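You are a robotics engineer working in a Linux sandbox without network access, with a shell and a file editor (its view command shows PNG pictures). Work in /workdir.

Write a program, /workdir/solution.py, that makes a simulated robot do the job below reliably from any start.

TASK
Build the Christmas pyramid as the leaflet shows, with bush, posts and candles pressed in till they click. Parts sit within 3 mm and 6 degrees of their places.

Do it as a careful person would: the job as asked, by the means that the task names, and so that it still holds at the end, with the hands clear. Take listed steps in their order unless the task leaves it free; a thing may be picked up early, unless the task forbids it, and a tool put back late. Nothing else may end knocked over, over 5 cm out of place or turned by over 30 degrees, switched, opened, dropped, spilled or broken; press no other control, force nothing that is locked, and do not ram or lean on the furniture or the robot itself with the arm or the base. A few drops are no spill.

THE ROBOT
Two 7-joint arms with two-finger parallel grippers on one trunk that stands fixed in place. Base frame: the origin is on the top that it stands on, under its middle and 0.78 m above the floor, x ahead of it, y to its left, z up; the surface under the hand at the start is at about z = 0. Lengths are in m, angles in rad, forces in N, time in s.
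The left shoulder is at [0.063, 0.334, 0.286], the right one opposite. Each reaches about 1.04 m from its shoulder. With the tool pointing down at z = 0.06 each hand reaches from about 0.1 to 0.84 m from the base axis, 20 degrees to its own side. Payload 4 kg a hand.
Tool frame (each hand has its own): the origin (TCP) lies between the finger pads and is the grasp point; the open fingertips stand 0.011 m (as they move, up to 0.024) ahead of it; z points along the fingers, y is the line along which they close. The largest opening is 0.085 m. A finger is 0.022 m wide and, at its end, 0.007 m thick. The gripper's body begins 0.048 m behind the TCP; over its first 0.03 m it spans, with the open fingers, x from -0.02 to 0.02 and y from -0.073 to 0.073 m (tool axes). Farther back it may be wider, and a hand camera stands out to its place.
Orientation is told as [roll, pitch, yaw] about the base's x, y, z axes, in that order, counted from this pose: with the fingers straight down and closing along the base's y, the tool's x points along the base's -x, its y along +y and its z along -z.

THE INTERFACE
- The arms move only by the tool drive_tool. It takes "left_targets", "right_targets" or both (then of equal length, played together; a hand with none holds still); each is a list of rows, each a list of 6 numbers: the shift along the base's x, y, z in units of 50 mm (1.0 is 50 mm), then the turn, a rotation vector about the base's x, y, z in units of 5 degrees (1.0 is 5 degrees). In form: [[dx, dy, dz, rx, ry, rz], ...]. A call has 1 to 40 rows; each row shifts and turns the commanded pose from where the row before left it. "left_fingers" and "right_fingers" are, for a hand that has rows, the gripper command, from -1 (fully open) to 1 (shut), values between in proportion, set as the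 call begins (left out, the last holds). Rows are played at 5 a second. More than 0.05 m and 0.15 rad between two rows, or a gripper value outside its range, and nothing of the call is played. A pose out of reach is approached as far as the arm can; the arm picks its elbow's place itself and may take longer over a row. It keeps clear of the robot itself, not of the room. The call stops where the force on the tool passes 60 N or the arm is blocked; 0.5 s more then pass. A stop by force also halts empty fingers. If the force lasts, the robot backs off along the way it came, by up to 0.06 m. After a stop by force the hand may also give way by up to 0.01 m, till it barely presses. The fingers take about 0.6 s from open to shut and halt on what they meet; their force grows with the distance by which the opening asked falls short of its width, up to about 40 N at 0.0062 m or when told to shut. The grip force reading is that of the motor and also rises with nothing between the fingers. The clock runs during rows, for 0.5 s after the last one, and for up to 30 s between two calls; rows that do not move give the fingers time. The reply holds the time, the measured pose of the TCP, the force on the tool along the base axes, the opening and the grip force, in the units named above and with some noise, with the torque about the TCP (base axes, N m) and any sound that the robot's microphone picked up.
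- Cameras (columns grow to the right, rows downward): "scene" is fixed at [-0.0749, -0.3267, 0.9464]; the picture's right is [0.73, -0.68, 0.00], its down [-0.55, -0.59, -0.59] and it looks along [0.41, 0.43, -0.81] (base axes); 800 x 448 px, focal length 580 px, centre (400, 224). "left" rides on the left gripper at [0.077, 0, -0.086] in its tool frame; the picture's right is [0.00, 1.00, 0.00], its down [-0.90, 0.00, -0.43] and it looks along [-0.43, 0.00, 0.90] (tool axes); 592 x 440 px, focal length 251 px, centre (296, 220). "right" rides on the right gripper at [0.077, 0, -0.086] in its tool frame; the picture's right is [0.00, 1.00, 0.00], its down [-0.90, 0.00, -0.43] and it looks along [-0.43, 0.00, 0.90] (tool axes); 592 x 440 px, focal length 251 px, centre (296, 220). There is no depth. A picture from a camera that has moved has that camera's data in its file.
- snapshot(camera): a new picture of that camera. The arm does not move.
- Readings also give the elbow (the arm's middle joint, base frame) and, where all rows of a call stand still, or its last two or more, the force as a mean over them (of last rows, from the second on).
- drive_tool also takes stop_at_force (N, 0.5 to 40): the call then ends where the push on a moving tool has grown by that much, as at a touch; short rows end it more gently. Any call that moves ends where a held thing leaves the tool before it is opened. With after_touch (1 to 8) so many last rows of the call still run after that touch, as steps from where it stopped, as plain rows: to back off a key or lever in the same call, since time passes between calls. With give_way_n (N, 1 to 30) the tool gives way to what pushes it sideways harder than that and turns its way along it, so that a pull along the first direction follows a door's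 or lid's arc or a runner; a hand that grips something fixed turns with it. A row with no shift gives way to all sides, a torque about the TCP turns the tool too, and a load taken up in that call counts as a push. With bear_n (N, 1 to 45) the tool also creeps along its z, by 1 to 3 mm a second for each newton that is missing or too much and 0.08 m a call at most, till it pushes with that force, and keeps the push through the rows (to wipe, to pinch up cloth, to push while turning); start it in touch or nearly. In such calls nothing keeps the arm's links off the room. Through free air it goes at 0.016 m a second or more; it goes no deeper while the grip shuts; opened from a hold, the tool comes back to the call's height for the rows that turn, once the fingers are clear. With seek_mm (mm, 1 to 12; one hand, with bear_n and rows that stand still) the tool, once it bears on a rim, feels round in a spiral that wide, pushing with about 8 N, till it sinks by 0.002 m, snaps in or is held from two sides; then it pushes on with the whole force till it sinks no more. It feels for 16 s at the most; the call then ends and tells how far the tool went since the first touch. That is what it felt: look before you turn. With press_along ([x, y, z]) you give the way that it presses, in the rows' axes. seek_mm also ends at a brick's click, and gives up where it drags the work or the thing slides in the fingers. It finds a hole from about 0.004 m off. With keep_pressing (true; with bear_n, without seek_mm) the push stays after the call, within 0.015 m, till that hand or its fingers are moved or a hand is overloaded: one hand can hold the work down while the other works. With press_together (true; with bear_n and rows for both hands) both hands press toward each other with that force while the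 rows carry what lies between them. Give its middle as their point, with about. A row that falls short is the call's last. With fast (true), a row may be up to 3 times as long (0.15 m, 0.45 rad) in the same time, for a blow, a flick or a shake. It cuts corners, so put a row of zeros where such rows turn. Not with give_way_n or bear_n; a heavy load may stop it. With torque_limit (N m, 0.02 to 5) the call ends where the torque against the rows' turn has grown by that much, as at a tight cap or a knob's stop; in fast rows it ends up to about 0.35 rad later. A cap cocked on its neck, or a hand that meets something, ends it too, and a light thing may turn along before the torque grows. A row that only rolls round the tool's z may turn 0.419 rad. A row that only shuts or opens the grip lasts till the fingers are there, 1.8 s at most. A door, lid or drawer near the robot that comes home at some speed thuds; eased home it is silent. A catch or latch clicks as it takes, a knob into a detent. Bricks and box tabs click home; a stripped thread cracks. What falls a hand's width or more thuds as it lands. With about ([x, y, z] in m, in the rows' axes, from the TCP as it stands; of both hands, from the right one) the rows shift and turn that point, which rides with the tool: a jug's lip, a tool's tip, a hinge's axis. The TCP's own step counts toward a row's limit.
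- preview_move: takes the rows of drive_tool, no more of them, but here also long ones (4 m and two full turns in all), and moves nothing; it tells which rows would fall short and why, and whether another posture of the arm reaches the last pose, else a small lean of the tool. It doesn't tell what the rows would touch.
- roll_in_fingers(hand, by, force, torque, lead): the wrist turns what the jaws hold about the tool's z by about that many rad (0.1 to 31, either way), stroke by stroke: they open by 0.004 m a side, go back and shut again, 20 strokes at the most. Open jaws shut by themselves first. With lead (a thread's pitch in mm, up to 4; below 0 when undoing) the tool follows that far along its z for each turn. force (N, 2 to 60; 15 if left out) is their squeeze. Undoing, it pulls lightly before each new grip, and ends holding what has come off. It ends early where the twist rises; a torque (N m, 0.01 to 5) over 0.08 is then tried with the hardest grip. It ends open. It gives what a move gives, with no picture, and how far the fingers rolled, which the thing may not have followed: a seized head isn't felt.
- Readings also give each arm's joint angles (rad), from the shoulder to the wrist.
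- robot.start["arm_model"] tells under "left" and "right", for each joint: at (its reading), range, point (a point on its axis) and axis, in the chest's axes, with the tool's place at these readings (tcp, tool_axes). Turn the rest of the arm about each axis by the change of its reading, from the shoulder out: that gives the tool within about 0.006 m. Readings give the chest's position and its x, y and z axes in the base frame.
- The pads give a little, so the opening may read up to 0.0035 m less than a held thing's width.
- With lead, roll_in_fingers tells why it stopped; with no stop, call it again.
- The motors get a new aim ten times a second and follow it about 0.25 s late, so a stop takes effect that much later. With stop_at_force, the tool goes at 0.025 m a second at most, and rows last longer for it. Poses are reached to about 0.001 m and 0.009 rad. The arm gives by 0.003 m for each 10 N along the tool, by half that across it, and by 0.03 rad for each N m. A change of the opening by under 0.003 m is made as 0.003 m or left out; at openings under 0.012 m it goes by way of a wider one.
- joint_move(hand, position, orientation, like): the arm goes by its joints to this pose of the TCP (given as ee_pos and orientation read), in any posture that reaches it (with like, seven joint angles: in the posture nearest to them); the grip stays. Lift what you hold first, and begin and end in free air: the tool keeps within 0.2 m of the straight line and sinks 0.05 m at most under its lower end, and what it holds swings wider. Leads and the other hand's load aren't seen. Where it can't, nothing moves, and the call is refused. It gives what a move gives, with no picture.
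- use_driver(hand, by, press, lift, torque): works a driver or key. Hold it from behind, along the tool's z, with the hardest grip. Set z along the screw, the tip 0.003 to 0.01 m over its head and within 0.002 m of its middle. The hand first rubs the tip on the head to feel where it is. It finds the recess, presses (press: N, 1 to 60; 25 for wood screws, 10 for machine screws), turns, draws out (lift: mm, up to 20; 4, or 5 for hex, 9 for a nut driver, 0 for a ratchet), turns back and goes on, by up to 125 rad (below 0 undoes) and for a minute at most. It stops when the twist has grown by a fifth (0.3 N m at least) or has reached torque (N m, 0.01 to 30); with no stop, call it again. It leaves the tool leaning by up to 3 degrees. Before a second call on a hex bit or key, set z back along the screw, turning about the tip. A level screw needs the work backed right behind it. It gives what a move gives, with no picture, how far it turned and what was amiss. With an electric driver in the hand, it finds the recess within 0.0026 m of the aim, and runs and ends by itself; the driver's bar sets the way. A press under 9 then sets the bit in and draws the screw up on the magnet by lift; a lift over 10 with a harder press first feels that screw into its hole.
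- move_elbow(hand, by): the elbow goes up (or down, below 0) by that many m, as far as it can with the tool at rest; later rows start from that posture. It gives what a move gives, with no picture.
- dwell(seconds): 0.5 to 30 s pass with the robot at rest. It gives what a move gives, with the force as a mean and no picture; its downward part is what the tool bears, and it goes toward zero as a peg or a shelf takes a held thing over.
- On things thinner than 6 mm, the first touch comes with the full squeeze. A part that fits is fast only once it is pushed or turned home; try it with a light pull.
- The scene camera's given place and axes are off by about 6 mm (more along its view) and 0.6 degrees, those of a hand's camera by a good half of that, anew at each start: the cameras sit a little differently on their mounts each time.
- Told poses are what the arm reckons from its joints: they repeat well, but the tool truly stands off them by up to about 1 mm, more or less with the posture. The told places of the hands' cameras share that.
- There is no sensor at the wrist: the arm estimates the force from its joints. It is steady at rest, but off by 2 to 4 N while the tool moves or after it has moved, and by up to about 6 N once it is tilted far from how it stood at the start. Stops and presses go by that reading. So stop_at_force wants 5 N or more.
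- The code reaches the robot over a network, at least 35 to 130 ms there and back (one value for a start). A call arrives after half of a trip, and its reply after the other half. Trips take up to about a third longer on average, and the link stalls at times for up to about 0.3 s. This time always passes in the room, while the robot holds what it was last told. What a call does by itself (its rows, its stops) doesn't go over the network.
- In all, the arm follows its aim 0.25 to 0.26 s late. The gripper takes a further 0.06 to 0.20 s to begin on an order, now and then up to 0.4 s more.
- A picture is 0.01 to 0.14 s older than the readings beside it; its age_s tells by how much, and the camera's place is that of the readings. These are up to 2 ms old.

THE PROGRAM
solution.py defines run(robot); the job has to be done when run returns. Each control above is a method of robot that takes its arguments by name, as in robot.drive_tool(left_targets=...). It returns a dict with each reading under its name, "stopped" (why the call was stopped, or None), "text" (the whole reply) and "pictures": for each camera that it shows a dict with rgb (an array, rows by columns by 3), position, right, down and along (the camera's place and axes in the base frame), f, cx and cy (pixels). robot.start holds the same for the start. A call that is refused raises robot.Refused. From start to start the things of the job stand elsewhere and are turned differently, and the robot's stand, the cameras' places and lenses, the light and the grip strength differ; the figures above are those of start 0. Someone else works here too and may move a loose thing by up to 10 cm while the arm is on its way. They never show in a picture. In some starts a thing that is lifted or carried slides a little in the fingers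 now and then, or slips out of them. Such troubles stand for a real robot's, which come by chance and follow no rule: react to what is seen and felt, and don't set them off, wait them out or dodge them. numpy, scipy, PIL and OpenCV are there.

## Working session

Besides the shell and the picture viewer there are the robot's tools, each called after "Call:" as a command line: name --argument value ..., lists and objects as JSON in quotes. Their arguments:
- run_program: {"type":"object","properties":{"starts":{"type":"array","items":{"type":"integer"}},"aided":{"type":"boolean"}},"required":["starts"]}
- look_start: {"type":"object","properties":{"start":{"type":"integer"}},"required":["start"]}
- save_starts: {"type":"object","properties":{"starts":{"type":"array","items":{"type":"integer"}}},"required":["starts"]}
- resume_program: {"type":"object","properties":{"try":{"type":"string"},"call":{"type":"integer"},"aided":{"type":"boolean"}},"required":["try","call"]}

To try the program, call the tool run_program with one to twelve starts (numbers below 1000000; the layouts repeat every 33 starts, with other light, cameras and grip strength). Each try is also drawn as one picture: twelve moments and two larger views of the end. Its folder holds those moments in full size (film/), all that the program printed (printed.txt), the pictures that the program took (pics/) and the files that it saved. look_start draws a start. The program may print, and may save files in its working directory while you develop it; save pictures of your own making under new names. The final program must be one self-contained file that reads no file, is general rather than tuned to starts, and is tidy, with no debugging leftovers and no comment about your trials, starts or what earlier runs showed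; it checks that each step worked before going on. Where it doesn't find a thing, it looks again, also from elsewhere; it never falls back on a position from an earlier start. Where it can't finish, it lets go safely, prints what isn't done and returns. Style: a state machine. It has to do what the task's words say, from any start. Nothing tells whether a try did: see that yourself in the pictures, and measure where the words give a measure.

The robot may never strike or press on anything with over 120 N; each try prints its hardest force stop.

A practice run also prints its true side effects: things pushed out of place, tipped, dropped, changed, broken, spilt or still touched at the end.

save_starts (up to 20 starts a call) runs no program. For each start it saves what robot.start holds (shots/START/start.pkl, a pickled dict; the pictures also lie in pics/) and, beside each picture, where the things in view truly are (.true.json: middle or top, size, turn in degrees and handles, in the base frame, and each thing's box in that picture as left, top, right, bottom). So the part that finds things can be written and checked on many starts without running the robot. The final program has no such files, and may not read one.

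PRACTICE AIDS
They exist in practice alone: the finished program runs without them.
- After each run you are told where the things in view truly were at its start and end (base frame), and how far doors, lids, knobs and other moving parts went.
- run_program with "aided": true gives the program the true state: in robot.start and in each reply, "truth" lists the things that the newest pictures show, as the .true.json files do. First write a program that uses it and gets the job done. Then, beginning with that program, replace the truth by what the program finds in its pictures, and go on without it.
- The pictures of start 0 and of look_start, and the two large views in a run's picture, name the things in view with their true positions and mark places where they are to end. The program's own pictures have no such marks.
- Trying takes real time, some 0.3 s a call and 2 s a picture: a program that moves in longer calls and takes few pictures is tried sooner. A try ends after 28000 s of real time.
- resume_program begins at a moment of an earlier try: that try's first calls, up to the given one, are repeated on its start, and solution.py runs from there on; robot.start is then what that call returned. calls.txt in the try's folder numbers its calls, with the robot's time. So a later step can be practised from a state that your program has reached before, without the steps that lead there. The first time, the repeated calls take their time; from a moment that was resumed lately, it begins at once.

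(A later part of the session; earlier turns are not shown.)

```bash
cd /workdir && wc -l src/*.py dev/*.py && cat build.sh
```

```text
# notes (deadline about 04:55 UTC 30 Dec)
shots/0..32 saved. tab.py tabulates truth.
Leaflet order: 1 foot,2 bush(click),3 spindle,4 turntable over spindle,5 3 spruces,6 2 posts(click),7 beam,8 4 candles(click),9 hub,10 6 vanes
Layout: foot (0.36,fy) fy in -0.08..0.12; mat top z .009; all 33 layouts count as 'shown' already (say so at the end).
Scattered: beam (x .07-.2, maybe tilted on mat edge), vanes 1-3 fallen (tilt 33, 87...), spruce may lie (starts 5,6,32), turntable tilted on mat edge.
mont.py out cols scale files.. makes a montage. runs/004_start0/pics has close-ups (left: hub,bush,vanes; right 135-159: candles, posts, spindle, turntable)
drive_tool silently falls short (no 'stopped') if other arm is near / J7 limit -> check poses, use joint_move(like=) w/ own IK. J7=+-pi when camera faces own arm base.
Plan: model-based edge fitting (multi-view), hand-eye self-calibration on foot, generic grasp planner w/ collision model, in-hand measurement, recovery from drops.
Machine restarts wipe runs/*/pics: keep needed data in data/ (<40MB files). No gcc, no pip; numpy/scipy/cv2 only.
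Source is in src/*.py (concatenated by build.sh into solution.py); experiments in dev/
    90 src/10_geometry.py
    86 src/20_arm.py
   157 src/30_shapes.py
    64 src/40_parts.py
    55 src/45_gripper.py
   194 src/50_vision.py
    27 src/55_calibrate.py
   141 src/58_search.py
   117 src/60_hand.py
   182 src/65_world.py
   172 src/70_plan.py
   346 src/80_job.py
    35 dev/ba.py
    26 dev/base0.py
    52 dev/dims.py
    29 dev/dv.py
    19 dev/fake.py
    82 dev/harness.py
    18 dev/k.py
    27 dev/off.py
    47 dev/rec.py
    15 dev/t.py
    24 dev/tsearch.py
    25 dev/x1.py
  2030 total
#!/bin/bash
# build.sh            final program
# build.sh dev [stop after N fitted parts [extra.py]]     (resume finds its checkpoint by itself)
cd /workdir
if [ "$1" = dev ]; then
  cat src/*.py dev/harness.py $3 > solution.py
  echo "STOP=${2:-99}" >> solution.py
else cat src/*.py | grep -v '#dev$' > solution.py; fi
python3 -c "import ast;ast.parse(open('solution.py').read())" && wc -l solution.py
```

```bash
cd /workdir && cat src/10_geometry.py src/20_arm.py src/30_shapes.py src/40_parts.py
```

```text
import enum
import functools
import heapq
import itertools
import math
from dataclasses import dataclass, field

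import cv2
import numpy as np
from scipy import ndimage
from scipy.spatial.transform import Rotation

MM = 0.001
DEG = math.pi / 180
X, Y, Z = np.eye(3)
HANDS = ("left", "right")
DOWN = np.diag([-1.0, 1.0, -1.0])


# ---------------------------------------------------------------- rigid motions

def unit(v):
    v = np.asarray(v, float)
    return v / np.maximum(np.linalg.norm(v, axis=-1, keepdims=True), 1e-12)


def wrap(angle, period=2 * math.pi):
    return (angle + period / 2) % period - period / 2


def turn(vector):
    """Rotation matrix of a rotation vector."""
    return cv2.Rodrigues(np.asarray(vector, float).reshape(3, 1))[0]


def rotvec(matrix):
    return Rotation.from_matrix(matrix[:3, :3]).as_rotvec()


def pose(position=(0, 0, 0), rotation=None):
    out = np.eye(4)
    out[:3, 3] = position
    if rotation is not None:
        out[:3, :3] = rotation
    return out


def inverse(t):
    return pose(-t[:3, :3].T @ t[:3, 3], t[:3, :3].T)


def carry(t, points):
    return np.asarray(points) @ t[:3, :3].T + t[:3, 3]


def shifted(t, by):
    return pose(t[:3, 3] + by, t[:3, :3])


def between(a, b, share):
    return pose(a[:3, 3] + share * (b[:3, 3] - a[:3, 3]),
                turn(share * rotvec(b[:3, :3] @ a[:3, :3].T)) @ a[:3, :3])


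def gap(a, b):
    """Distance and angle from one pose to another."""
    cosine = (np.trace(b[:3, :3] @ a[:3, :3].T) - 1) / 2
    return float(np.linalg.norm(b[:3, 3] - a[:3, 3])), math.acos(min(1.0, max(-1.0, cosine)))


def swing(a, b):
    """The least rotation that takes direction a to direction b."""
    axis = np.cross(a, b)
    if np.linalg.norm(axis) < 1e-9:
        axis = 1e-12 * np.cross(a, X if abs(a[0]) < 0.9 else Y)
    return turn(axis / np.linalg.norm(axis) * math.atan2(np.linalg.norm(axis), np.dot(a, b)))


def yaw_of(t):
    return math.atan2(t[1, 0] - t[0, 1], t[0, 0] + t[1, 1])


def lean_of(t):
    return math.acos(min(1.0, max(-1.0, t[2, 2])))


def tool_turn(yaw=0.0, pitch=0.0, roll=0.0):
    """Tool orientation; a positive pitch lifts the camera's side."""
    return turn(Z * yaw) @ turn(Y * pitch) @ turn(X * roll) @ DOWN


# ---------------------------------------------------------------- arm kinematics

def spin_z(a):
    c, s, zero = np.cos(a), np.sin(a), np.zeros_like(a)
    return np.stack([c, -s, zero, s, c, zero, zero, zero, zero + 1], -1).reshape(*np.shape(a), 3, 3)


def spin_y(a):
    c, s, zero = np.cos(a), np.sin(a), np.zeros_like(a)
    return np.stack([c, zero, s, zero, zero + 1, zero, -s, zero, c], -1).reshape(*np.shape(a), 3, 3)


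class Kinematics:
    """An arm with a ball shoulder, an elbow and a ball wrist, sized from the robot's arm model."""

    SWIVELS = np.linspace(-1.2, 1.2, 13)

    def __init__(self, model, chest):
        now, points, axes = np.eye(4), [], []
        for at, point, axis in zip(model["at"], model["point"], model["axis"]):
            points.append(carry(now, point))
            axes.append(now[:3, :3] @ axis)
            back = turn(-at * unit(axis))
            now = now @ pose(point - back @ point, back)
        tcp = carry(now, model["tcp"])
        self.sign = np.sign([a[1] + a[2] for a in axes])
        self.shoulder = np.array([points[0][0], points[0][1], points[1][2]]) + chest
        self.upper = points[3][2] - points[1][2]
        self.fore = points[5][2] - points[3][2]
        self.hand = tcp[2] - points[5][2]
        self.rest = now[:3, :3] @ np.array(model["tool_axes"]).T
        self.low, self.high = np.array(model["range"]).T

    def forward(self, joints):
        """Elbow, wrist and tool pose at these joint angles."""
        q = np.asarray(joints) * self.sign
        r = spin_z(q[0]) @ spin_y(q[1])
        elbow = self.shoulder + self.upper * r[:, 2]
        r = r @ spin_z(q[2]) @ spin_y(q[3])
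        wrist = elbow + self.fore * r[:, 2]
        r = r @ spin_z(q[4]) @ spin_y(q[5]) @ spin_z(q[6])
        return elbow, wrist, pose(wrist + self.hand * r[:, 2], r @ self.rest)

    def postures(self, tool, swivels=SWIVELS):
        """Joint angles that reach a tool pose, and their costs (infinite beyond the limits)."""
        wrist = tool[:3, 3] - self.hand * tool[:3, 2]
        line = wrist - self.shoulder
        span = np.linalg.norm(line)
        bend = (span ** 2 - self.upper ** 2 - self.fore ** 2) / (2 * self.upper * self.fore)
        if abs(bend) > 0.97:
            return np.zeros((1, 7)), np.array([np.inf])
        line = line / span
        rise = math.acos((self.upper ** 2 + span ** 2 - self.fore ** 2) / (2 * self.upper * span))
        up = unit(Z - line * line[2])
        swivel = np.tile(swivels, 4)
        back = np.repeat([1.0, 1.0, -1.0, -1.0], len(swivels))
        flip = np.repeat([1.0, -1.0, 1.0, -1.0], len(swivels))
        upper = math.cos(rise) * line + math.sin(rise) * (
            np.outer(np.cos(swivel), up) + np.outer(np.sin(swivel), np.cross(line, up)))
        q1 = np.arctan2(back * upper[:, 1], back * upper[:, 0])
        q2 = back * np.arccos(upper[:, 2])
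        r = spin_z(q1) @ spin_y(q2)
        fore = np.einsum("nji,nj->ni", r, wrist - self.shoulder - self.upper * upper)
        q3 = np.arctan2(fore[:, 1], fore[:, 0])
        q4 = np.full_like(q1, math.acos(bend))
        r = (r @ spin_z(q3) @ spin_y(q4)).transpose(0, 2, 1) @ tool[:3, :3] @ self.rest.T
        q5 = np.arctan2(flip * r[:, 1, 2], flip * r[:, 0, 2])
        q6 = flip * np.arccos(np.clip(r[:, 2, 2], -1, 1))
        q7 = np.arctan2(flip * r[:, 2, 1], -flip * r[:, 2, 0])
        q = np.stack([q1, q2, q3, q4, q5, q6, q7], 1) * self.sign
        room = np.minimum(q - self.low, self.high - q)
        room[:, 3] *= 3
        cost = (swivel ** 2 + 0.15 * q3 ** 2 + 0.1 * q5 ** 2
                + 8 * (np.maximum(0, 0.5 - room) ** 2).sum(1) + 12 * np.maximum(0, 0.45 - abs(q6)) ** 2)
        return q, np.where(room.min(1) > 0.12, cost, np.inf)

    def best(self, tool):
        q, cost = self.postures(tool)
        return q[cost.argmin()], float(cost.min())

    def nearest(self, tool, joints):
        """The posture for a tool pose that lies next to these joint angles, if there is one."""
        q, cost = self.postures(tool)
        change = np.where(np.isfinite(cost), np.linalg.norm(q - joints, axis=1), np.inf)
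        return q[change.argmin()] if change.min() < 1.8 else None

# ---------------------------------------------------------------- solids

SIDES = 16


def circle(count):
    angle = np.arange(count) * 2 * math.pi / count
    return np.stack([np.cos(angle), np.sin(angle), 0 * angle], 1)


def steps(length, spacing):
    count = max(1, round(length / spacing))
    return (np.arange(count) + 0.5) / count


class Round:
    """A cylinder or cone along z, perhaps bored; sizes in mm."""

    def __init__(self, paint, z0, z1, r0, r1=None, bore=0.0, at=(0, 0), rims=(True, True)):
        self.paint, self.rims = paint, rims
        self.z0, self.z1, self.r0, self.bore = z0 * MM, z1 * MM, r0 * MM, bore * MM
        self.r1 = self.r0 if r1 is None else r1 * MM
        self.at = np.array([at[0], at[1], 0.0]) * MM
        self.slope = (self.r0 - self.r1) / (self.z1 - self.z0)

    def planes(self):
        side = circle(SIDES) + self.slope * Z
        reach = side @ self.at + self.r0 * math.cos(math.pi / SIDES) + self.slope * self.z0
        norm = math.hypot(1, self.slope)
        return np.r_[side / norm, [Z, -Z]], np.r_[reach / norm, self.z1, -self.z0]

    def edges(self, spacing):
        """Rows of point, tangent and the normals of the two faces that meet there."""
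        for z, radius, face, drawn in ((self.z0, self.r0, -Z, self.rims[0]), (self.z1, self.r1, Z, self.rims[1])):
            for r, bored in ((radius, False), (self.bore, True)):
                if drawn and r > 1.2 * MM:
                    out = circle(int(np.clip(2 * math.pi * r / spacing, 10, 90)))
                    flat = np.tile(face, (len(out), 1))
                    yield np.stack([self.at + z * Z + r * out, np.cross(Z, out), flat,
                                    flat if bored else unit(out + self.slope * Z)], 1)

    def flanks(self, spacing):
        """Rows of axis point, radius and slope, from which the outline is found for any eye."""
        share = steps(self.z1 - self.z0, spacing)
        return np.c_[self.at + np.outer(self.z0 + share * (self.z1 - self.z0), Z),
                     self.r0 + share * (self.r1 - self.r0), np.full(len(share), self.slope)]

    def skin(self, spacing):
        levels = np.linspace(0, 1, 2 + int((self.z1 - self.z0) / spacing))
        rings = [(self.z0 + s * (self.z1 - self.z0), self.r0 + s * (self.r1 - self.r0)) for s in levels]
        rings += [(self.z1, r) for r in np.arange(self.r1 - spacing, self.bore, -spacing)]
        return np.concatenate([self.at + z * Z + r * circle(6 + int(2 * math.pi * r / spacing)) for z, r in rings])


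class Prism:
    """A convex outline (counterclockwise) drawn up along the z of a frame; sizes in mm."""

    def __init__(self, paint, outline, z0, z1, frame=None, hole=None):
        self.paint, self.z0, self.z1 = paint, z0 * MM, z1 * MM
        self.frame = np.eye(4) if frame is None else frame
        self.outline = np.c_[np.array(outline) * MM, np.zeros(len(outline))]
        self.hole = None if hole is None else np.c_[np.array(hole) * MM, np.zeros(len(hole))]
        self.out = np.cross(unit(np.roll(self.outline, -1, 0) - self.outline), Z)

    def planes(self):
        normals = np.r_[self.out, [Z, -Z]] @ self.frame[:3, :3].T
        return normals, np.r_[(self.out * self.outline).sum(1), self.z1, -self.z0] + normals @ self.frame[:3, 3]

    def edges(self, spacing):
        lines = []
        for i, (a, b) in enumerate(zip(self.outline, np.roll(self.outline, -1, 0))):
            lines += [(a + self.z0 * Z, b + self.z0 * Z, -Z, self.out[i]),
                      (a + self.z1 * Z, b + self.z1 * Z, Z, self.out[i])]
            if self.z1 - self.z0 > 4 * MM:
                lines.append((a + self.z0 * Z, a + self.z1 * Z, self.out[i - 1], self.out[i]))
        if self.hole is not None:
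            lines += [(a + self.z1 * Z, b + self.z1 * Z, Z, Z) for a, b in zip(self.hole, np.roll(self.hole, -1, 0))]
        for a, b, n1, n2 in lines:
            points = carry(self.frame, a + np.outer(steps(np.linalg.norm(b - a), spacing), b - a))
            rest = np.array([unit(b - a), n1, n2]) @ self.frame[:3, :3].T
            yield np.concatenate([points[:, None], np.tile(rest, (len(points), 1, 1))], 1)

    def flanks(self, spacing):
        return np.zeros((0, 5))

    def skin(self, spacing):
        middle = self.outline.mean(0)
        rim = np.concatenate([np.linspace(a, b, 1 + int(np.linalg.norm(b - a) / spacing), endpoint=False)
                              for a, b in zip(self.outline, np.roll(self.outline, -1, 0))])
        levels = np.linspace(self.z0, self.z1, 2 + int((self.z1 - self.z0) / spacing))
        inner = middle + (rim[::2] - middle) * 0.4 + self.z1 * Z
        return carry(self.frame, np.concatenate([rim + z * Z for z in levels] + [inner]))


def turned(paint, profile):
    """The smooth run of cones through these heights and radii."""
    return [Round(paint, z0, z1, r0, r1, rims=(False, False)) for (z0, r0), (z1, r1) in itertools.pairwise(profile)]


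def rect(x0, x1, y0, y1):
    return [(x0, y0), (x1, y0), (x1, y1), (x0, y1)]


class Shape:
    """A rigid thing made of convex solids."""

    def __init__(self, solids, spacing=2.0, paint=None):
        self.solids, spacing = solids, spacing * MM
        edges = [(e, s.paint) for s in solids for e in s.edges(spacing)]
        flanks = [(s.flanks(spacing), s.paint) for s in solids]
        self.edges = np.concatenate([e for e, _ in edges])
        self.flanks = np.concatenate([f for f, _ in flanks])
        self.paints = np.array([p for rows, p in edges + flanks + flanks for _ in rows])
        self.palette, counts = np.unique(self.paints, return_counts=True)
        self.main_paint = paint or self.palette[counts.argmax()]
        planes = [s.planes() for s in solids]
        self.normals = np.concatenate([n for n, _ in planes])
        self.reaches = np.concatenate([r for _, r in planes])
        self.firsts = np.cumsum([0] + [len(r) for _, r in planes[:-1]])
        self.skin = np.concatenate([s.skin(5 * MM) for s in solids])
        self.middle = (self.skin.min(0) + self.skin.max(0)) / 2
        self.radius = np.linalg.norm(self.skin - self.middle, axis=1).max()

    def distance(self, points):
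        """A lower bound of each point's distance from the shape; negative inside."""
        return np.maximum.reduceat(points @ self.normals.T - self.reaches, self.firsts, 1).min(1)

    def hides(self, points, eye):
        """Whether the shape stands between each point and the eye."""
        ray = eye - points
        depth = self.reaches - 0.15 * MM - points @ self.normals.T
        rate = ray @ self.normals.T
        cross = depth / np.where(abs(rate) < 1e-12, 1e-12, rate)
        enter = np.maximum.reduceat(np.where(rate < -1e-12, cross, 0), self.firsts, 1)
        leave = np.minimum.reduceat(np.where(rate < -1e-12, 1, cross), self.firsts, 1)
        return (np.maximum(enter, 0) < np.minimum(leave, 1)).any(1)

    def contour(self, eye):
        """Edge points that an eye sees, with tangents, outward directions (zero on creases) and paints."""
        point, tangent, n1, n2 = self.edges.transpose(1, 0, 2)
        front1, front2 = ((eye - point) * n1).sum(1) > 0, ((eye - point) * n2).sum(1) > 0
        points, tangents, seen = [point], [tangent], [front1 | front2]
        outward = [(n1 + n2) * (front1 != front2)[:, None]]
        axis, radius, slope = self.flanks[:, :3], self.flanks[:, 3], self.flanks[:, 4]
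        look = eye - axis
        cosine = (radius - slope * look[:, 2]) / np.maximum(np.hypot(look[:, 0], look[:, 1]), 1e-9)
        for side in (-1, 1):
            angle = np.arctan2(look[:, 1], look[:, 0]) + side * np.arccos(np.clip(cosine, -1, 1))
            out = np.stack([np.cos(angle), np.sin(angle), 0 * angle], 1)
            points.append(axis + radius[:, None] * out)
            tangents.append(unit(Z - slope[:, None] * out))
            outward.append(out + slope[:, None] * Z)
            seen.append(abs(cosine) < 1)
        points, keep = np.concatenate(points), np.flatnonzero(np.concatenate(seen))
        keep = keep[~self.hides(points[keep], eye)]
        return points[keep], np.concatenate(tangents)[keep], np.concatenate(outward)[keep], self.paints[keep]

# ---------------------------------------------------------------- the kit (sizes in mm, origin under the middle)

POST_SOCKETS = [(0, 68), (0, -68)]
CANDLE_CUPS = [(69.4, 54.2), (69.4, -54.2), (-69.4, 54.2), (-69.4, -54.2)]
SPRUCE_RINGS = [tuple(36 * c[:2]) for c in circle(3)]
VANE_SOCKETS = [pose(20 * MM * c, turn(Z * k * 60 * DEG)) for k, c in enumerate(circle(6))]
BLADE = [(29.8, 11.2), (88, 21.2), (93.7, 19.7), (98, 15.7), (100, 10.5)]


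@dataclass(eq=False)
class Kind:
    name: str
    shape: Shape
    count: int
    folds: int                  # turns about z that look alike; 0 for a round thing
    rests: tuple = ((0, 0),)    # roll and pitch in degrees at which it can lie on a level top

    def turns(self, round_steps=24):
        count = self.folds or round_steps
        return [pose(rotation=turn(Z * k * 2 * math.pi / count)) for k in range(count)]


FOOT = Kind("foot", Shape(
    [Round("brass", 0, 5.7, 110, rims=(False, True)), Round("dark", 5.7, 20, 108, 105, rims=(False, True)),
     Round("dark", 20, 28, 14.5, bore=10.1)]
    + [Round("wood", 20, 30, 11.6, bore=4.9, at=at) for at in POST_SOCKETS]
    + [Round("brass", 20, 31, 9.6, bore=6.9, at=at) for at in CANDLE_CUPS]
    + [Round("brass", 20, 22, 11.5, 16.5, at=at, rims=(False, True)) for at in CANDLE_CUPS], 2.5, "dark"), 1, 2)
BUSH = Kind("bush", Shape([Round("brass", 0, 23, 9.9, bore=3.8)], 1.5), 1, 0, ((0, 0), (0, 90)))
SPINDLE = Kind("spindle", Shape([Round("steel", 0, 152.5, 3.55), Round("steel", 22, 25, 9),
                                 Round("steel", 152.5, 176, 2.4)], 1.5), 1, 0, ((0, 0), (0, 92.5)))
TURNTABLE = Kind("turntable", Shape(
    [Round("white", 0, 6, 52), Round("wood", 6, 28, 10, bore=3.9)]
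    + [Round("wood", 6, 12, 12.5, bore=9.2, at=at) for at in SPRUCE_RINGS], 2, "white"), 1, 3)
SPRUCE = Kind("spruce", Shape([Round("dark", 0, 13, 8.4), Round("green", 13, 26, 12.6, 8.3),
                               Round("green", 26, 39, 11.2, 5.6), Round("green", 39, 58, 8.3, 0.6)], 1.5),
              3, 0, ((0, 0), (0, 97)))
POST = Kind("post", Shape(
    [Round("wood", 0, 10, 4.6), Round("wood", 10, 12.8, 8.35, rims=(True, False)), Round("red", 12.8, 16.3, 8.6)]
    + turned("wood", [(16.3, 8.35), (23.5, 6.5), (31, 8.2), (50, 7.4), (92, 7.4), (111.5, 8.1), (117, 6.5), (124.9, 8.35)])
    + [Round("red", 124.9, 128.4, 8.6), Round("wood", 128.4, 131.6, 8.35, rims=(False, True)),
       Round("wood", 131.6, 147, 3.2)]), 2, 0, ((0, 0), (0, 90)))
BEAM = Kind("beam", Shape([Prism("dark", rect(-85, 85, -13, 13), 0, 11)]
                          + [Round("dark", 10, 11, r, at=(x, 0), rims=(False, True))
                             for x, r in ((-68, 3.8), (0, 4.5), (68, 3.8))]), 1, 2)
CANDLE = Kind("candle", Shape([Round("red", 0, 62.5, 6.6), Round("red", 62.5, 70, 6.6, 1.5, rims=(False, False))], 1.5),
              4, 0, ((0, 0), (0, 90)))
HUB = Kind("hub", Shape(
    [Round("red", 0, 6, 29), Round("red", 6, 36, 8.6, bore=3.0)]
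    + [Prism("red", rect(-7.4, 7.4, -6.4, 6.4), 6, 18, frame, rect(-5.3, 5.3, -4.25, 4.25)) for frame in VANE_SOCKETS],
    1.5), 1, 6)
VANE = Kind("vane", Shape(
    [Prism("wood", rect(-5, 5, -3.9, 3.9), 0, 13), Prism("wood", rect(-5, 35.7, -3.95, 3.95), 13, 24.1),
     Prism("wood", [(x, -y) for x, y in BLADE] + BLADE[::-1], -0.7, 0.7, pose((0, 0, 19.3 * MM), turn(X * 30 * DEG)))],
    1.5), 6, 1, ((0, 2.5), (-32, 11), (-50, 4), (-68, 0), (-87, -8), (150, 0)))
VANE_HOLDER = Kind("vane holder", Shape([Prism("wood", rect(-8.2, 8.2, -7.4, 7.4), 0, 12, None, rect(-5.2, 5.2, -4.2, 4.2))],
                                        1.5), 6, 2)
STANDS = {SPINDLE: Round("wood", 0, 16, 12), POST: Round("wood", 0, 9, 12), CANDLE: Round("wood", 0, 7, 11.6)}


def stood(kind):
    """A slim part together with the stand that it comes in."""
    return Kind(kind.name, Shape(kind.shape.solids + [STANDS[kind]], 2, kind.shape.main_paint), kind.count, 0)
```

```bash
cd /workdir && cat src/45_gripper.py src/50_vision.py src/55_calibrate.py src/58_search.py
```

```text
# ---------------------------------------------------------------- the hand (tool frame)

LENS = pose((0.0768, 0.0, -0.0858), np.array([[0, -0.9026, -0.4305], [1, 0, 0], [0, -0.4305, 0.9026]]))
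WIDEST = 0.085
SIDEWAYS = pose(rotation=np.array([Y, Z, X]).T)


def fingertip(opening):
    """How far the fingertips stand ahead of the TCP."""
    return math.sqrt(0.0565 ** 2 - (opening / 2 - 0.005) ** 2) - 0.0322


def bar(a, b, radius):
    """The outline of a link between two pivots."""
    along = unit(np.subtract(b, a)) * radius
    side = np.array([-along[1], along[0]])
    corners = [(-1, -0.5), (-0.5, -1), (0.5, -1), (1, -0.5), (1, 0.5), (0.5, 1), (-0.5, 1), (-1, 0.5)]
    return [(b if u > 0 else a) + u * along + v * side for u, v in corners]


@functools.cache
def hand_solids(half):
    """The fingers, the body and the camera, with the pads `half` mm from the middle."""
    tip = fingertip(2 * half * MM) / MM
    bend = math.acos((half - 5) / 56.5) - math.acos(37.5 / 56.5) - 0.13
    crank = (30.6 + 31.8 * math.cos(bend), -83.1 + 31.8 * math.sin(bend))
    outer, inner = (half + 25.7, tip - 51), (half + 7.8, tip - 44.6)
    fingers = []
    for frame in (SIDEWAYS, pose(rotation=turn(Z * math.pi)) @ SIDEWAYS):
        fingers += [Prism("pad", rect(half, half + 7.5, tip - 38, tip), -11, 11, frame),
                    Prism("pad", [(half + 7, tip - 48), outer, (half + 12, tip - 24), (half + 7, tip - 18)], -8, 8, frame),
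                    Prism("pad", bar(crank, outer, 7), -13.5, 13.5, frame),
                    Prism("pad", bar((12.7, -76.6), inner, 6), -19.5, 19.5, frame)]
    body = [Prism("pad", rect(-20, 20, -38, 38), -80, -62), Prism("pad", rect(-31, 31, -40, 40), -100, -78),
            Round("pad", -145, -100, 40), Round("pad", -240, -145, 48), Round("pad", -350, -240, 60)]
    camera = [Prism("pad", rect(-22, 22, -16, 16), -27, 3, LENS), Prism("pad", rect(30, 70, -10, 10), -125, -100),
              Prism("pad", rect(-58, -25, -20, 20), -118, -74)]
    return fingers, body, camera


@functools.cache
def hand_shape(half):
    return Shape(sum(hand_solids(half), []), 8)


def half_mm(opening):
    return round(min(opening, WIDEST) / (2 * MM))


@functools.cache
def jaws_shape(half):
    """The part of the hand that its own camera sees."""
    fingers, body, _ = hand_solids(half)
    return Shape(fingers + body[:2], 8)

# ---------------------------------------------------------------- pictures

def sample(image, points):
    """The image's values at an array of (column, row) places, interpolated."""
    flat = np.ascontiguousarray(points, np.float32).reshape(len(points), -1, 2)
    values = cv2.remap(image, flat, None, cv2.INTER_LINEAR, borderMode=cv2.BORDER_REPLICATE)
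    return values.reshape(*points.shape[:-1], *image.shape[2:])


# Ranges of log(red / green), log(green / blue) and log(brightness) for each paint.
PAINTS = {
    "mat": ((-0.10, 0.02), (0.15, 0.27), (3.3, 5.2)),
    "dark": ((0.27, 0.55), (0.12, 0.42), (3.0, 4.8)),
    "wood": ((0.17, 0.32), (0.32, 0.50), (4.2, 5.6)),
    "white": ((0.0, 0.18), (0.02, 0.20), (4.9, 5.6)),
    "steel": ((0.05, 0.22), (0.0, 0.30), (3.5, 5.6)),
    "brass": ((0.0, 0.36), (0.62, 2.0), (2.8, 5.6)),
    "green": ((-0.9, -0.28), (0.3, 0.8), (2.8, 4.8)),
    "red": ((0.62, 2.5), (0.0, 0.5), (2.8, 5.2)),
}
HEADINGS = 8


def tones(rgb):
    level = np.log(rgb + np.float32(4))
    return np.stack([level[..., 0] - level[..., 1], level[..., 1] - level[..., 2],
                     np.log(rgb.mean(-1, dtype=np.float32) + 4)], -1)


class Mount:
    """Where a hand's camera truly sits relative to its told place, and its colour cast."""

    def __init__(self):
        self.error = np.eye(4)
        self.cast = np.zeros(3, np.float32)


class View:
    """One picture of a hand's camera."""

    TINTS = np.array([[1 / 3, 1 / 3, 1 / 3], [1.3, -1.3, 0], [0.6, 0.6, -1.2]], np.float32)

    def __init__(self, picture, mount, opening):
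        self.rgb, self.mount = np.asarray(picture["rgb"]), mount
        u, _, vt = np.linalg.svd(np.array([picture["right"], picture["down"], picture["along"]]).T)
        self.told = pose(picture["position"], u @ vt)
        self.tool = self.told @ inverse(LENS)
        self.focal, self.centre = picture["f"], np.array([picture["cx"], picture["cy"]]) - 0.5
        self.tints = (32 * cv2.GaussianBlur(self.rgb.astype(np.float32), (0, 0), 0.6) @ self.TINTS.T).astype(np.int16)
        self.free = self.clear_of_hand(opening)

    @property
    def camera(self):
        return self.told @ self.mount.error

    def clear_of_hand(self, opening):
        mask = np.ones(self.rgb.shape[:2], np.uint8)
        for solid in jaws_shape(half_mm(opening)).solids:
            seen = carry(inverse(LENS @ self.mount.error), solid.skin(8 * MM))
            seen = seen[seen[:, 2] > 0.01]
            hull = cv2.convexHull((self.centre + self.focal * seen[:, :2] / seen[:, 2:]).round().astype(np.int32))
            cv2.fillConvexPoly(mask, hull, 0)
        mask[[0, -1]] = mask[:, [0, -1]] = 0
        return cv2.erode(mask, np.ones((5, 5), np.uint8))

    def project(self, points):
        seen = carry(inverse(self.camera), points)
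        depth = seen[..., 2:]
        return np.where(depth > 0.01, self.centre + self.focal * seen[..., :2] / np.maximum(depth, 0.01), -9.0)

    def lookup(self, image, pixels):
        """The nearest values of an image; its border stands for all that lies outside."""
        columns = np.clip(pixels[..., 0] + 0.5, 0, image.shape[1] - 1).astype(np.intp)
        rows = np.clip(pixels[..., 1] + 0.5, 0, image.shape[0] - 1).astype(np.intp)
        return image[rows, columns]

    def shows(self, points):
        return self.lookup(self.free, self.project(points)) > 0

    def likeness(self, paint, rgb):
        """How well colours agree with a paint, from 0 to 1."""
        low, high = np.array(PAINTS[paint], np.float32).T
        tone = tones(rgb) - self.mount.cast
        off = np.maximum(0, np.maximum(low - tone, tone - high)) / np.float32([0.04, 0.05, 0.15])
        return np.exp(-0.5 * (off ** 2).sum(-1))

    def evidence(self, paint):
        """For each heading, a half-size map of how near an edge of that heading lies beside this paint."""
        tints = self.tints / np.float32(32)
        dx, dy = (cv2.Sobel(tints, -1, *order, scale=1 / 8) for order in ((1, 0), (0, 1)))
        xx, xy, yy = (cv2.blur(np.einsum("ijk,ijk->ij", a, b), (3, 3)) for a, b in ((dx, dx), (dx, dy), (dy, dy)))
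        power = np.hypot(xx - yy, 2 * xy) * 100 / np.maximum(tints[..., 0], 25)
        painted = self.likeness(paint, cv2.blur(self.rgb, (2, 2)))
        strength = power / (power + 4.0 ** 2) * (0.15 + 0.85 * cv2.dilate(painted, np.ones((5, 5))))
        heading, maps = np.arctan2(2 * xy, xx - yy), []
        for k in range(HEADINGS):
            level = strength * np.maximum(0, np.cos(heading - k * 2 * math.pi / HEADINGS)) ** 2
            level = cv2.GaussianBlur(cv2.dilate(level, np.ones((3, 3))), (0, 0), 1.0)
            maps.append(np.where(self.free > 0, level, 0.35)[::2, ::2])
        maps = np.pad(np.array(maps)[:, 1:-1, 1:-1], ((0, 0), (1, 1), (1, 1)), constant_values=0.35)
        return (255 * maps).astype(np.uint8)

    def contour(self, shape, place, others=()):
        """The part of a shape's contour that this picture shows, in the shape's own frame."""
        eye = self.camera[:3, 3]
        rows = shape.contour(carry(inverse(place), eye))
        points = carry(place, rows[0])
        keep = self.shows(points)
        middle = carry(place, shape.middle)
        for other, where, *in_hand in others:
            where = self.tool @ where if in_hand else where
            centre = carry(where, other.middle)
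            share = np.clip((centre - eye) @ (middle - eye) / ((middle - eye) @ (middle - eye)), 0, 1)
            if np.linalg.norm(eye + share * (middle - eye) - centre) < other.radius + shape.radius:
                back = inverse(where)
                keep[keep] = ~other.hides(carry(back, points[keep]), carry(back, eye))
        return [r[keep] for r in rows]

    def across(self, points, tangents):
        """Pixels of edge points, the edges' normals in the picture, and the pixels that a metre of edge covers."""
        pixels = self.project(points)
        along = (self.project(points + 1e-4 * tangents) - pixels) / 1e-4
        length = np.linalg.norm(along, axis=1)
        return pixels, np.c_[along[:, 1], -along[:, 0]] / np.maximum(length, 1e-9)[:, None], length

    def edges_near(self, pixels, normals, reach):
        """Offsets and strengths (0 to 1) of the picture's edges along each normal."""
        offsets = np.arange(-reach - 1.5, reach + 1.6, 0.5)
        line = pixels[:, None] + offsets[:, None] * normals[:, None]
        side = np.c_[-normals[:, 1], normals[:, 0]][:, None]
        before, level, after = (sample(self.tints, line + k * side) / np.float32(32) for k in (-1, 0, 1))
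        level = (before + level + after) / 3
        scale = np.sqrt(np.maximum(level[:, 1:-1, 0], 25) / 100)
        change = np.linalg.norm(level[:, 2:] - level[:, :-2], axis=2) / scale
        sideways = np.linalg.norm(after - before, axis=2)[:, 1:-1] / (2 * scale)
        low, top, high = change[:, :-2], change[:, 1:-1], change[:, 2:]
        peak = (top > low) & (top >= high) & (sideways[:, 1:-1] < 0.6 * top)
        exact = offsets[2:-2] + 0.25 * (high - low) / np.maximum(2 * top - low - high, 1e-6)
        return exact, np.where(peak, top ** 2 / (top ** 2 + 5.0 ** 2), 0)

    def match(self, points, tangents, slack):
        """For each edge point: its offset from the likeliest edge, a weight, and the offset's gradient in space."""
        pixels, normals, length = self.across(points, tangents)
        offsets, strengths = self.edges_near(pixels, normals, math.ceil(2.5 * slack))
        likely = strengths * np.exp(-0.5 * (np.minimum(abs(offsets), 50) / slack) ** 2)
        rows, best = np.arange(len(points)), likely.argmax(1)
        camera = self.camera
        seen = carry(inverse(camera), points)
        gradient = self.focal / seen[:, 2:] * np.c_[normals, -(normals * seen[:, :2]).sum(1) / seen[:, 2]]
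        share = np.minimum(1, length * MM)
        return np.clip(offsets[rows, best], -50, 50), likely[rows, best], share, gradient @ camera[:3, :3].T


@dataclass
class Fit:
    place: np.ndarray
    score: float
    count: float


def nudge(place, step, pivot):
    """A pose moved by a shift and by a turn about a point."""
    rotation = turn(step[3:])
    return pose(pivot + step[:3] + rotation @ (place[:3, 3] - pivot), rotation @ place[:3, :3])


def refine(shape, start, views, spread, others=(), slacks=(3, 2.5, 2, 1.5, 1.2, 1, 0.8, 0.8), axes=None, pivot=None):
    """Fits a shape's pose to the edges in the views.

    spread: how far the pose may be from the start, as three shifts and three turns along `axes`.
    """
    pivot = shape.middle if pivot is None else pivot
    frame = np.kron(np.eye(2), np.eye(3) if axes is None else axes)
    prior = frame @ np.diag(1 / np.asarray(spread, float) ** 2) @ frame.T
    place, score, count = start, 0.0, 0.0
    for index, slack in enumerate(slacks):
        if index % 3 == 0:
            contours = [v.contour(shape, place, others) for v in views]
        centre = carry(place, pivot)
        off = np.r_[centre - carry(start, pivot), rotvec(place @ inverse(start))]
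        normal, right, score, count = prior.copy(), -prior @ off, 0.0, 0.0
        for view, (points, tangents, _, _) in zip(views, contours):
            if len(points) < 6:
                continue
            points = carry(place, points)
            offset, likely, share, gradient = view.match(points, tangents @ place[:3, :3].T, slack)
            rows = np.c_[gradient, np.cross(points - centre, gradient)]
            weight = likely * share / max(1.0, share.sum() / 150)
            normal += rows.T @ (rows * weight[:, None])
            right += rows.T @ (offset * weight)
            score, count = score + likely @ share, count + share.sum()
        place = nudge(place, np.linalg.solve(normal, right), centre)
    return Fit(place, score / max(count, 10.0), count)


def calibrate(mount, views, shape, start):
    """Fits a camera's mount together with the pose of a thing that it saw from several sides."""
    place, size = start, 12 + 6 * len(views)
    spread = np.r_[[6 * MM] * 3, [0.6 * DEG] * 3, [20 * MM] * 3, 0.2 * DEG, 0.2 * DEG, 10 * DEG,
                   np.tile([0.3 * MM] * 3 + [0.0005] * 3, len(views))]
    sway = np.zeros((len(views), 6))
    for slack in (7, 6, 5, 4, 4, 3, 3, 2, 2, 1.5, 1.5, 1, 1, 1, 0.8, 0.8, 0.8):
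        off = np.r_[mount.error[:3, 3], rotvec(mount.error), place[:3, 3] - start[:3, 3],
                    rotvec(place @ inverse(start)), sway.ravel()]
        normal, right = np.diag(1 / spread ** 2), -off / spread ** 2
        for i, view in enumerate(views):
            seen = nudge(place, sway[i], place[:3, 3])
            points, tangents, _, _ = view.contour(shape, seen)
            points, camera = carry(seen, points), view.camera
            offset, likely, share, gradient = view.match(points, tangents @ seen[:3, :3].T, slack)
            rows = np.zeros((len(points), size))
            rows[:, :3] = -gradient @ camera[:3, :3]
            rows[:, 3:6] = -np.cross(points - camera[:3, 3], gradient) @ camera[:3, :3]
            rows[:, 6:12] = rows[:, 12 + 6 * i:18 + 6 * i] = np.c_[gradient, np.cross(points - place[:3, 3], gradient)]
            normal += rows.T @ (rows * (likely * share)[:, None])
            right += rows.T @ (offset * likely * share)
        step = np.linalg.solve(normal, right)
        mount.error = mount.error @ pose(step[:3], turn(step[3:6]))
        place, sway = nudge(place, step[6:12], place[:3, 3]), sway + step[12:].reshape(-1, 6)
    return place


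# ---------------------------------------------------------------- finding parts

TILE = 0.048
SHIFTS = np.array([(x, y, 0) for x in np.arange(-22, 23, 4) for y in np.arange(-22, 23, 4)], np.float32) * MM


def laid(shape, rotation, spot):
    """The pose of a shape turned this way, with its middle over a spot and its lowest point on it."""
    height = (shape.skin @ rotation[2]).min()
    return pose(spot - (rotation @ shape.middle) * (1, 1, 0) - height * Z, rotation)


@functools.cache
def lies(kind):
    """Each way in which a part can lie at the origin, finely enough for a first match."""
    out = []
    for roll, pitch in kind.rests:
        upright = (roll, pitch) == (0, 0)
        span = 2 * math.pi / (max(kind.folds, 1) if upright else 1)
        count = 1 if upright and not kind.folds else math.ceil(span * min(kind.shape.radius, 0.09) / (7 * MM))
        out += [laid(kind.shape, turn(Z * span * k / count) @ turn(Y * pitch * DEG) @ turn(X * roll * DEG), np.zeros(3))
                for k in range(count)]
    return np.array(out)


@functools.cache
def sketch(shape, direction):
    """A few contour points, with tangents and paints, as seen from about this direction."""
    look = unit(direction)
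    points, tangents, _, paints = shape.contour(shape.middle + 0.3 * look)
    length = np.cumsum(np.linalg.norm(np.cross(tangents, look), axis=1))
    picks = np.searchsorted(length, steps(40, 1) * length[-1])
    return points[picks], tangents[picks], np.searchsorted(shape.palette, paints[picks])


def tile_scores(kind, view, maps, spot):
    """How well the picture's edges agree with each lie at each shift round a spot."""
    places, camera = lies(kind), view.camera
    turns, origins = places[:, :3, :3], places[:, :3, 3] + spot
    looks = unit(np.einsum("hji,hj->hi", turns, camera[:3, 3] - origins) - kind.shape.middle)
    points, tangents, paints = map(np.array, zip(*(sketch(kind.shape, tuple(d)) for d in (4 * looks).round())))
    seen = (points @ turns.transpose(0, 2, 1) + (origins - camera[:3, 3])[:, None]) @ camera[:3, :3]
    along = tangents @ turns.transpose(0, 2, 1) @ camera[:3, :3]
    along = along[..., :2] - seen[..., :2] * along[..., 2:] / np.maximum(seen[..., 2:], 0.01)
    heading = (np.arctan2(along[..., 0], -along[..., 1]) * HEADINGS / math.pi).round().astype(np.int32) % HEADINGS
    x, y, z = (seen[..., k, None].astype(np.float32) + (SHIFTS @ camera[:3, k]).astype(np.float32) for k in range(3))
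    scale = np.float32(view.focal / 2) / np.maximum(z, np.float32(0.01))
    height, width = maps.shape[2:]
    columns = np.clip(x * scale + np.float32(view.centre[0] / 2 + 0.5), 0, width - 1).astype(np.int32)
    rows = np.clip(y * scale + np.float32(view.centre[1] / 2 + 0.5), 0, height - 1).astype(np.int32)
    layer = ((paints * HEADINGS + heading) * height).astype(np.int32)
    return maps.take((layer[..., None] + rows) * width + columns).mean(1, dtype=np.float32) / 255


def painted(shape, place, views, others=()):
    """How well the colours on a shape's visible skin agree with its paints."""
    found = [np.zeros(0)]
    for view in views:
        points, _, outward, paints = view.contour(shape, place, others)
        rim = outward.any(1)
        pixels = view.project(carry(place, points[rim]))
        inward = unit(pixels - view.project(carry(place, points[rim] + 1e-4 * outward[rim])))
        colours = view.lookup(view.rgb, pixels + 2 * inward)
        found += [view.likeness(paint, colours[paints[rim] == paint]) for paint in shape.palette]
    found = np.concatenate(found)
    return float(found.sum() / max(len(found), 10))


def nearest_views(views, point, count):
    return sorted((v for v in views if v.shows(point)), key=lambda v: np.linalg.norm(v.camera[:3, 3] - point))[:count]


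def locate(kind, start, views, floor, others=()):
    """Fits a loose part from a rough pose; it counts as lying level where that fits as well."""
    shape, slacks = kind.shape, (4, 3, 3, 2, 2, 1.5, 1.2, 1, 0.8)
    fit = refine(shape, start, views, [6 * MM] * 3 + [12 * DEG] * 3, others, slacks)
    if (0, 0) in kind.rests and lean_of(fit.place) < 20 * DEG:
        spot = carry(fit.place, shape.middle)
        upright = pose((*spot[:2], floor(spot)), swing(fit.place[:3, 2], Z) @ fit.place[:3, :3])
        level = refine(shape, upright, views, [4 * MM, 4 * MM, 0.7 * MM, 0.1 * DEG, 0.1 * DEG, 6 * DEG], others, slacks[3:])
        if level.score > fit.score - 0.02:
            fit = level
    fit.score *= 0.5 + 0.5 * min(1.0, painted(shape, fit.place, views, others) / 0.7)
    return fit


def overlap(shape, place, other, where):
    """Whether two shapes would stand in each other."""
    if np.linalg.norm(carry(place, shape.middle) - carry(where, other.middle)) > shape.radius + other.radius:
        return False
    points = carry(inverse(where) @ place, shape.skin[::3])
    return (other.distance(points) < 2 * MM).mean() > 0.25


def search(kind, views, box, floor, others=(), count=1):
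    """The best fits for a kind of part within a box (x0, x1, y0, y1) on the table, best first."""
    shape, maps, guesses = kind.shape, {}, []
    for x, y in itertools.product(np.arange(box[0] + TILE / 2, box[1] + TILE / 2, TILE),
                                  np.arange(box[2] + TILE / 2, box[3] + TILE / 2, TILE)):
        spot = np.array([x, y, np.mean([floor((x + dx, y + dy)) for dx, dy, _ in SHIFTS[::13]])])
        near = nearest_views(views, spot + 0.015 * Z, 3)
        probes = spot + np.concatenate([1.5 * SHIFTS + z * Z for z in (0.008, 0.024)])
        if not near or np.mean([v.likeness(shape.main_paint, v.lookup(v.rgb, v.project(probes))) for v in near], 0).max() < 0.6:
            continue
        for view in near:
            if view not in maps:
                maps[view] = np.array([view.evidence(paint) for paint in shape.palette])
        scores = np.mean([tile_scores(kind, view, maps[view], spot) for view in near], 0)
        for lie in np.argsort(-scores.max(1))[:3]:
            guesses.append((scores[lie].max(), shifted(lies(kind)[lie], spot + SHIFTS[scores[lie].argmax()])))
    fits, tried = [], 0
    for score, place in sorted(guesses, key=lambda guess: -guess[0]):
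        if score < 0.3 or tried >= 12 + 9 * count:
            break
        if not any(overlap(shape, place, *other) for other in others):
            fits.append(locate(kind, place, nearest_views(views, carry(place, shape.middle), 4), floor, others))
            tried += 1
    best = []
    for fit in sorted(fits, key=lambda fit: -fit.score):
        if not any(overlap(shape, fit.place, *other) for other in [*others, *((shape, b.place) for b in best)]):
            best.append(fit)
    return best


def find_mat(views, foot):
    """The mat under the foot, as a shape and its pose."""
    cell, size = 3 * MM, 400
    grid = foot[:3, 3] + cell * np.stack(np.broadcast_arrays(*(np.ogrid[:size, :size]), size / 2), -1) - cell * size / 2
    votes, counts = np.zeros((2, size, size))
    for view in views:
        shown = view.shows(grid)
        votes += shown * view.likeness("mat", view.lookup(view.rgb, view.project(grid)))
        counts += shown
    green = cv2.morphologyEx((votes > 0.55 * np.maximum(counts, 1)).astype(np.uint8), cv2.MORPH_OPEN, np.ones((7, 7)))
    labels, _ = ndimage.label(green | (np.linalg.norm(grid - foot[:3, 3], axis=2) < 0.14))
    points = grid[labels == labels[size // 2, size // 2]][:, :2]
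    (x, y), (length, width), angle = cv2.minAreaRect((points / MM).astype(np.float32))
    slab = Shape([Prism("mat", rect(-length / 2, length / 2, -width / 2, width / 2), -20, 0)], 50)
    return slab, pose((x * MM, y * MM, foot[2, 3]), turn(Z * angle * DEG))
```

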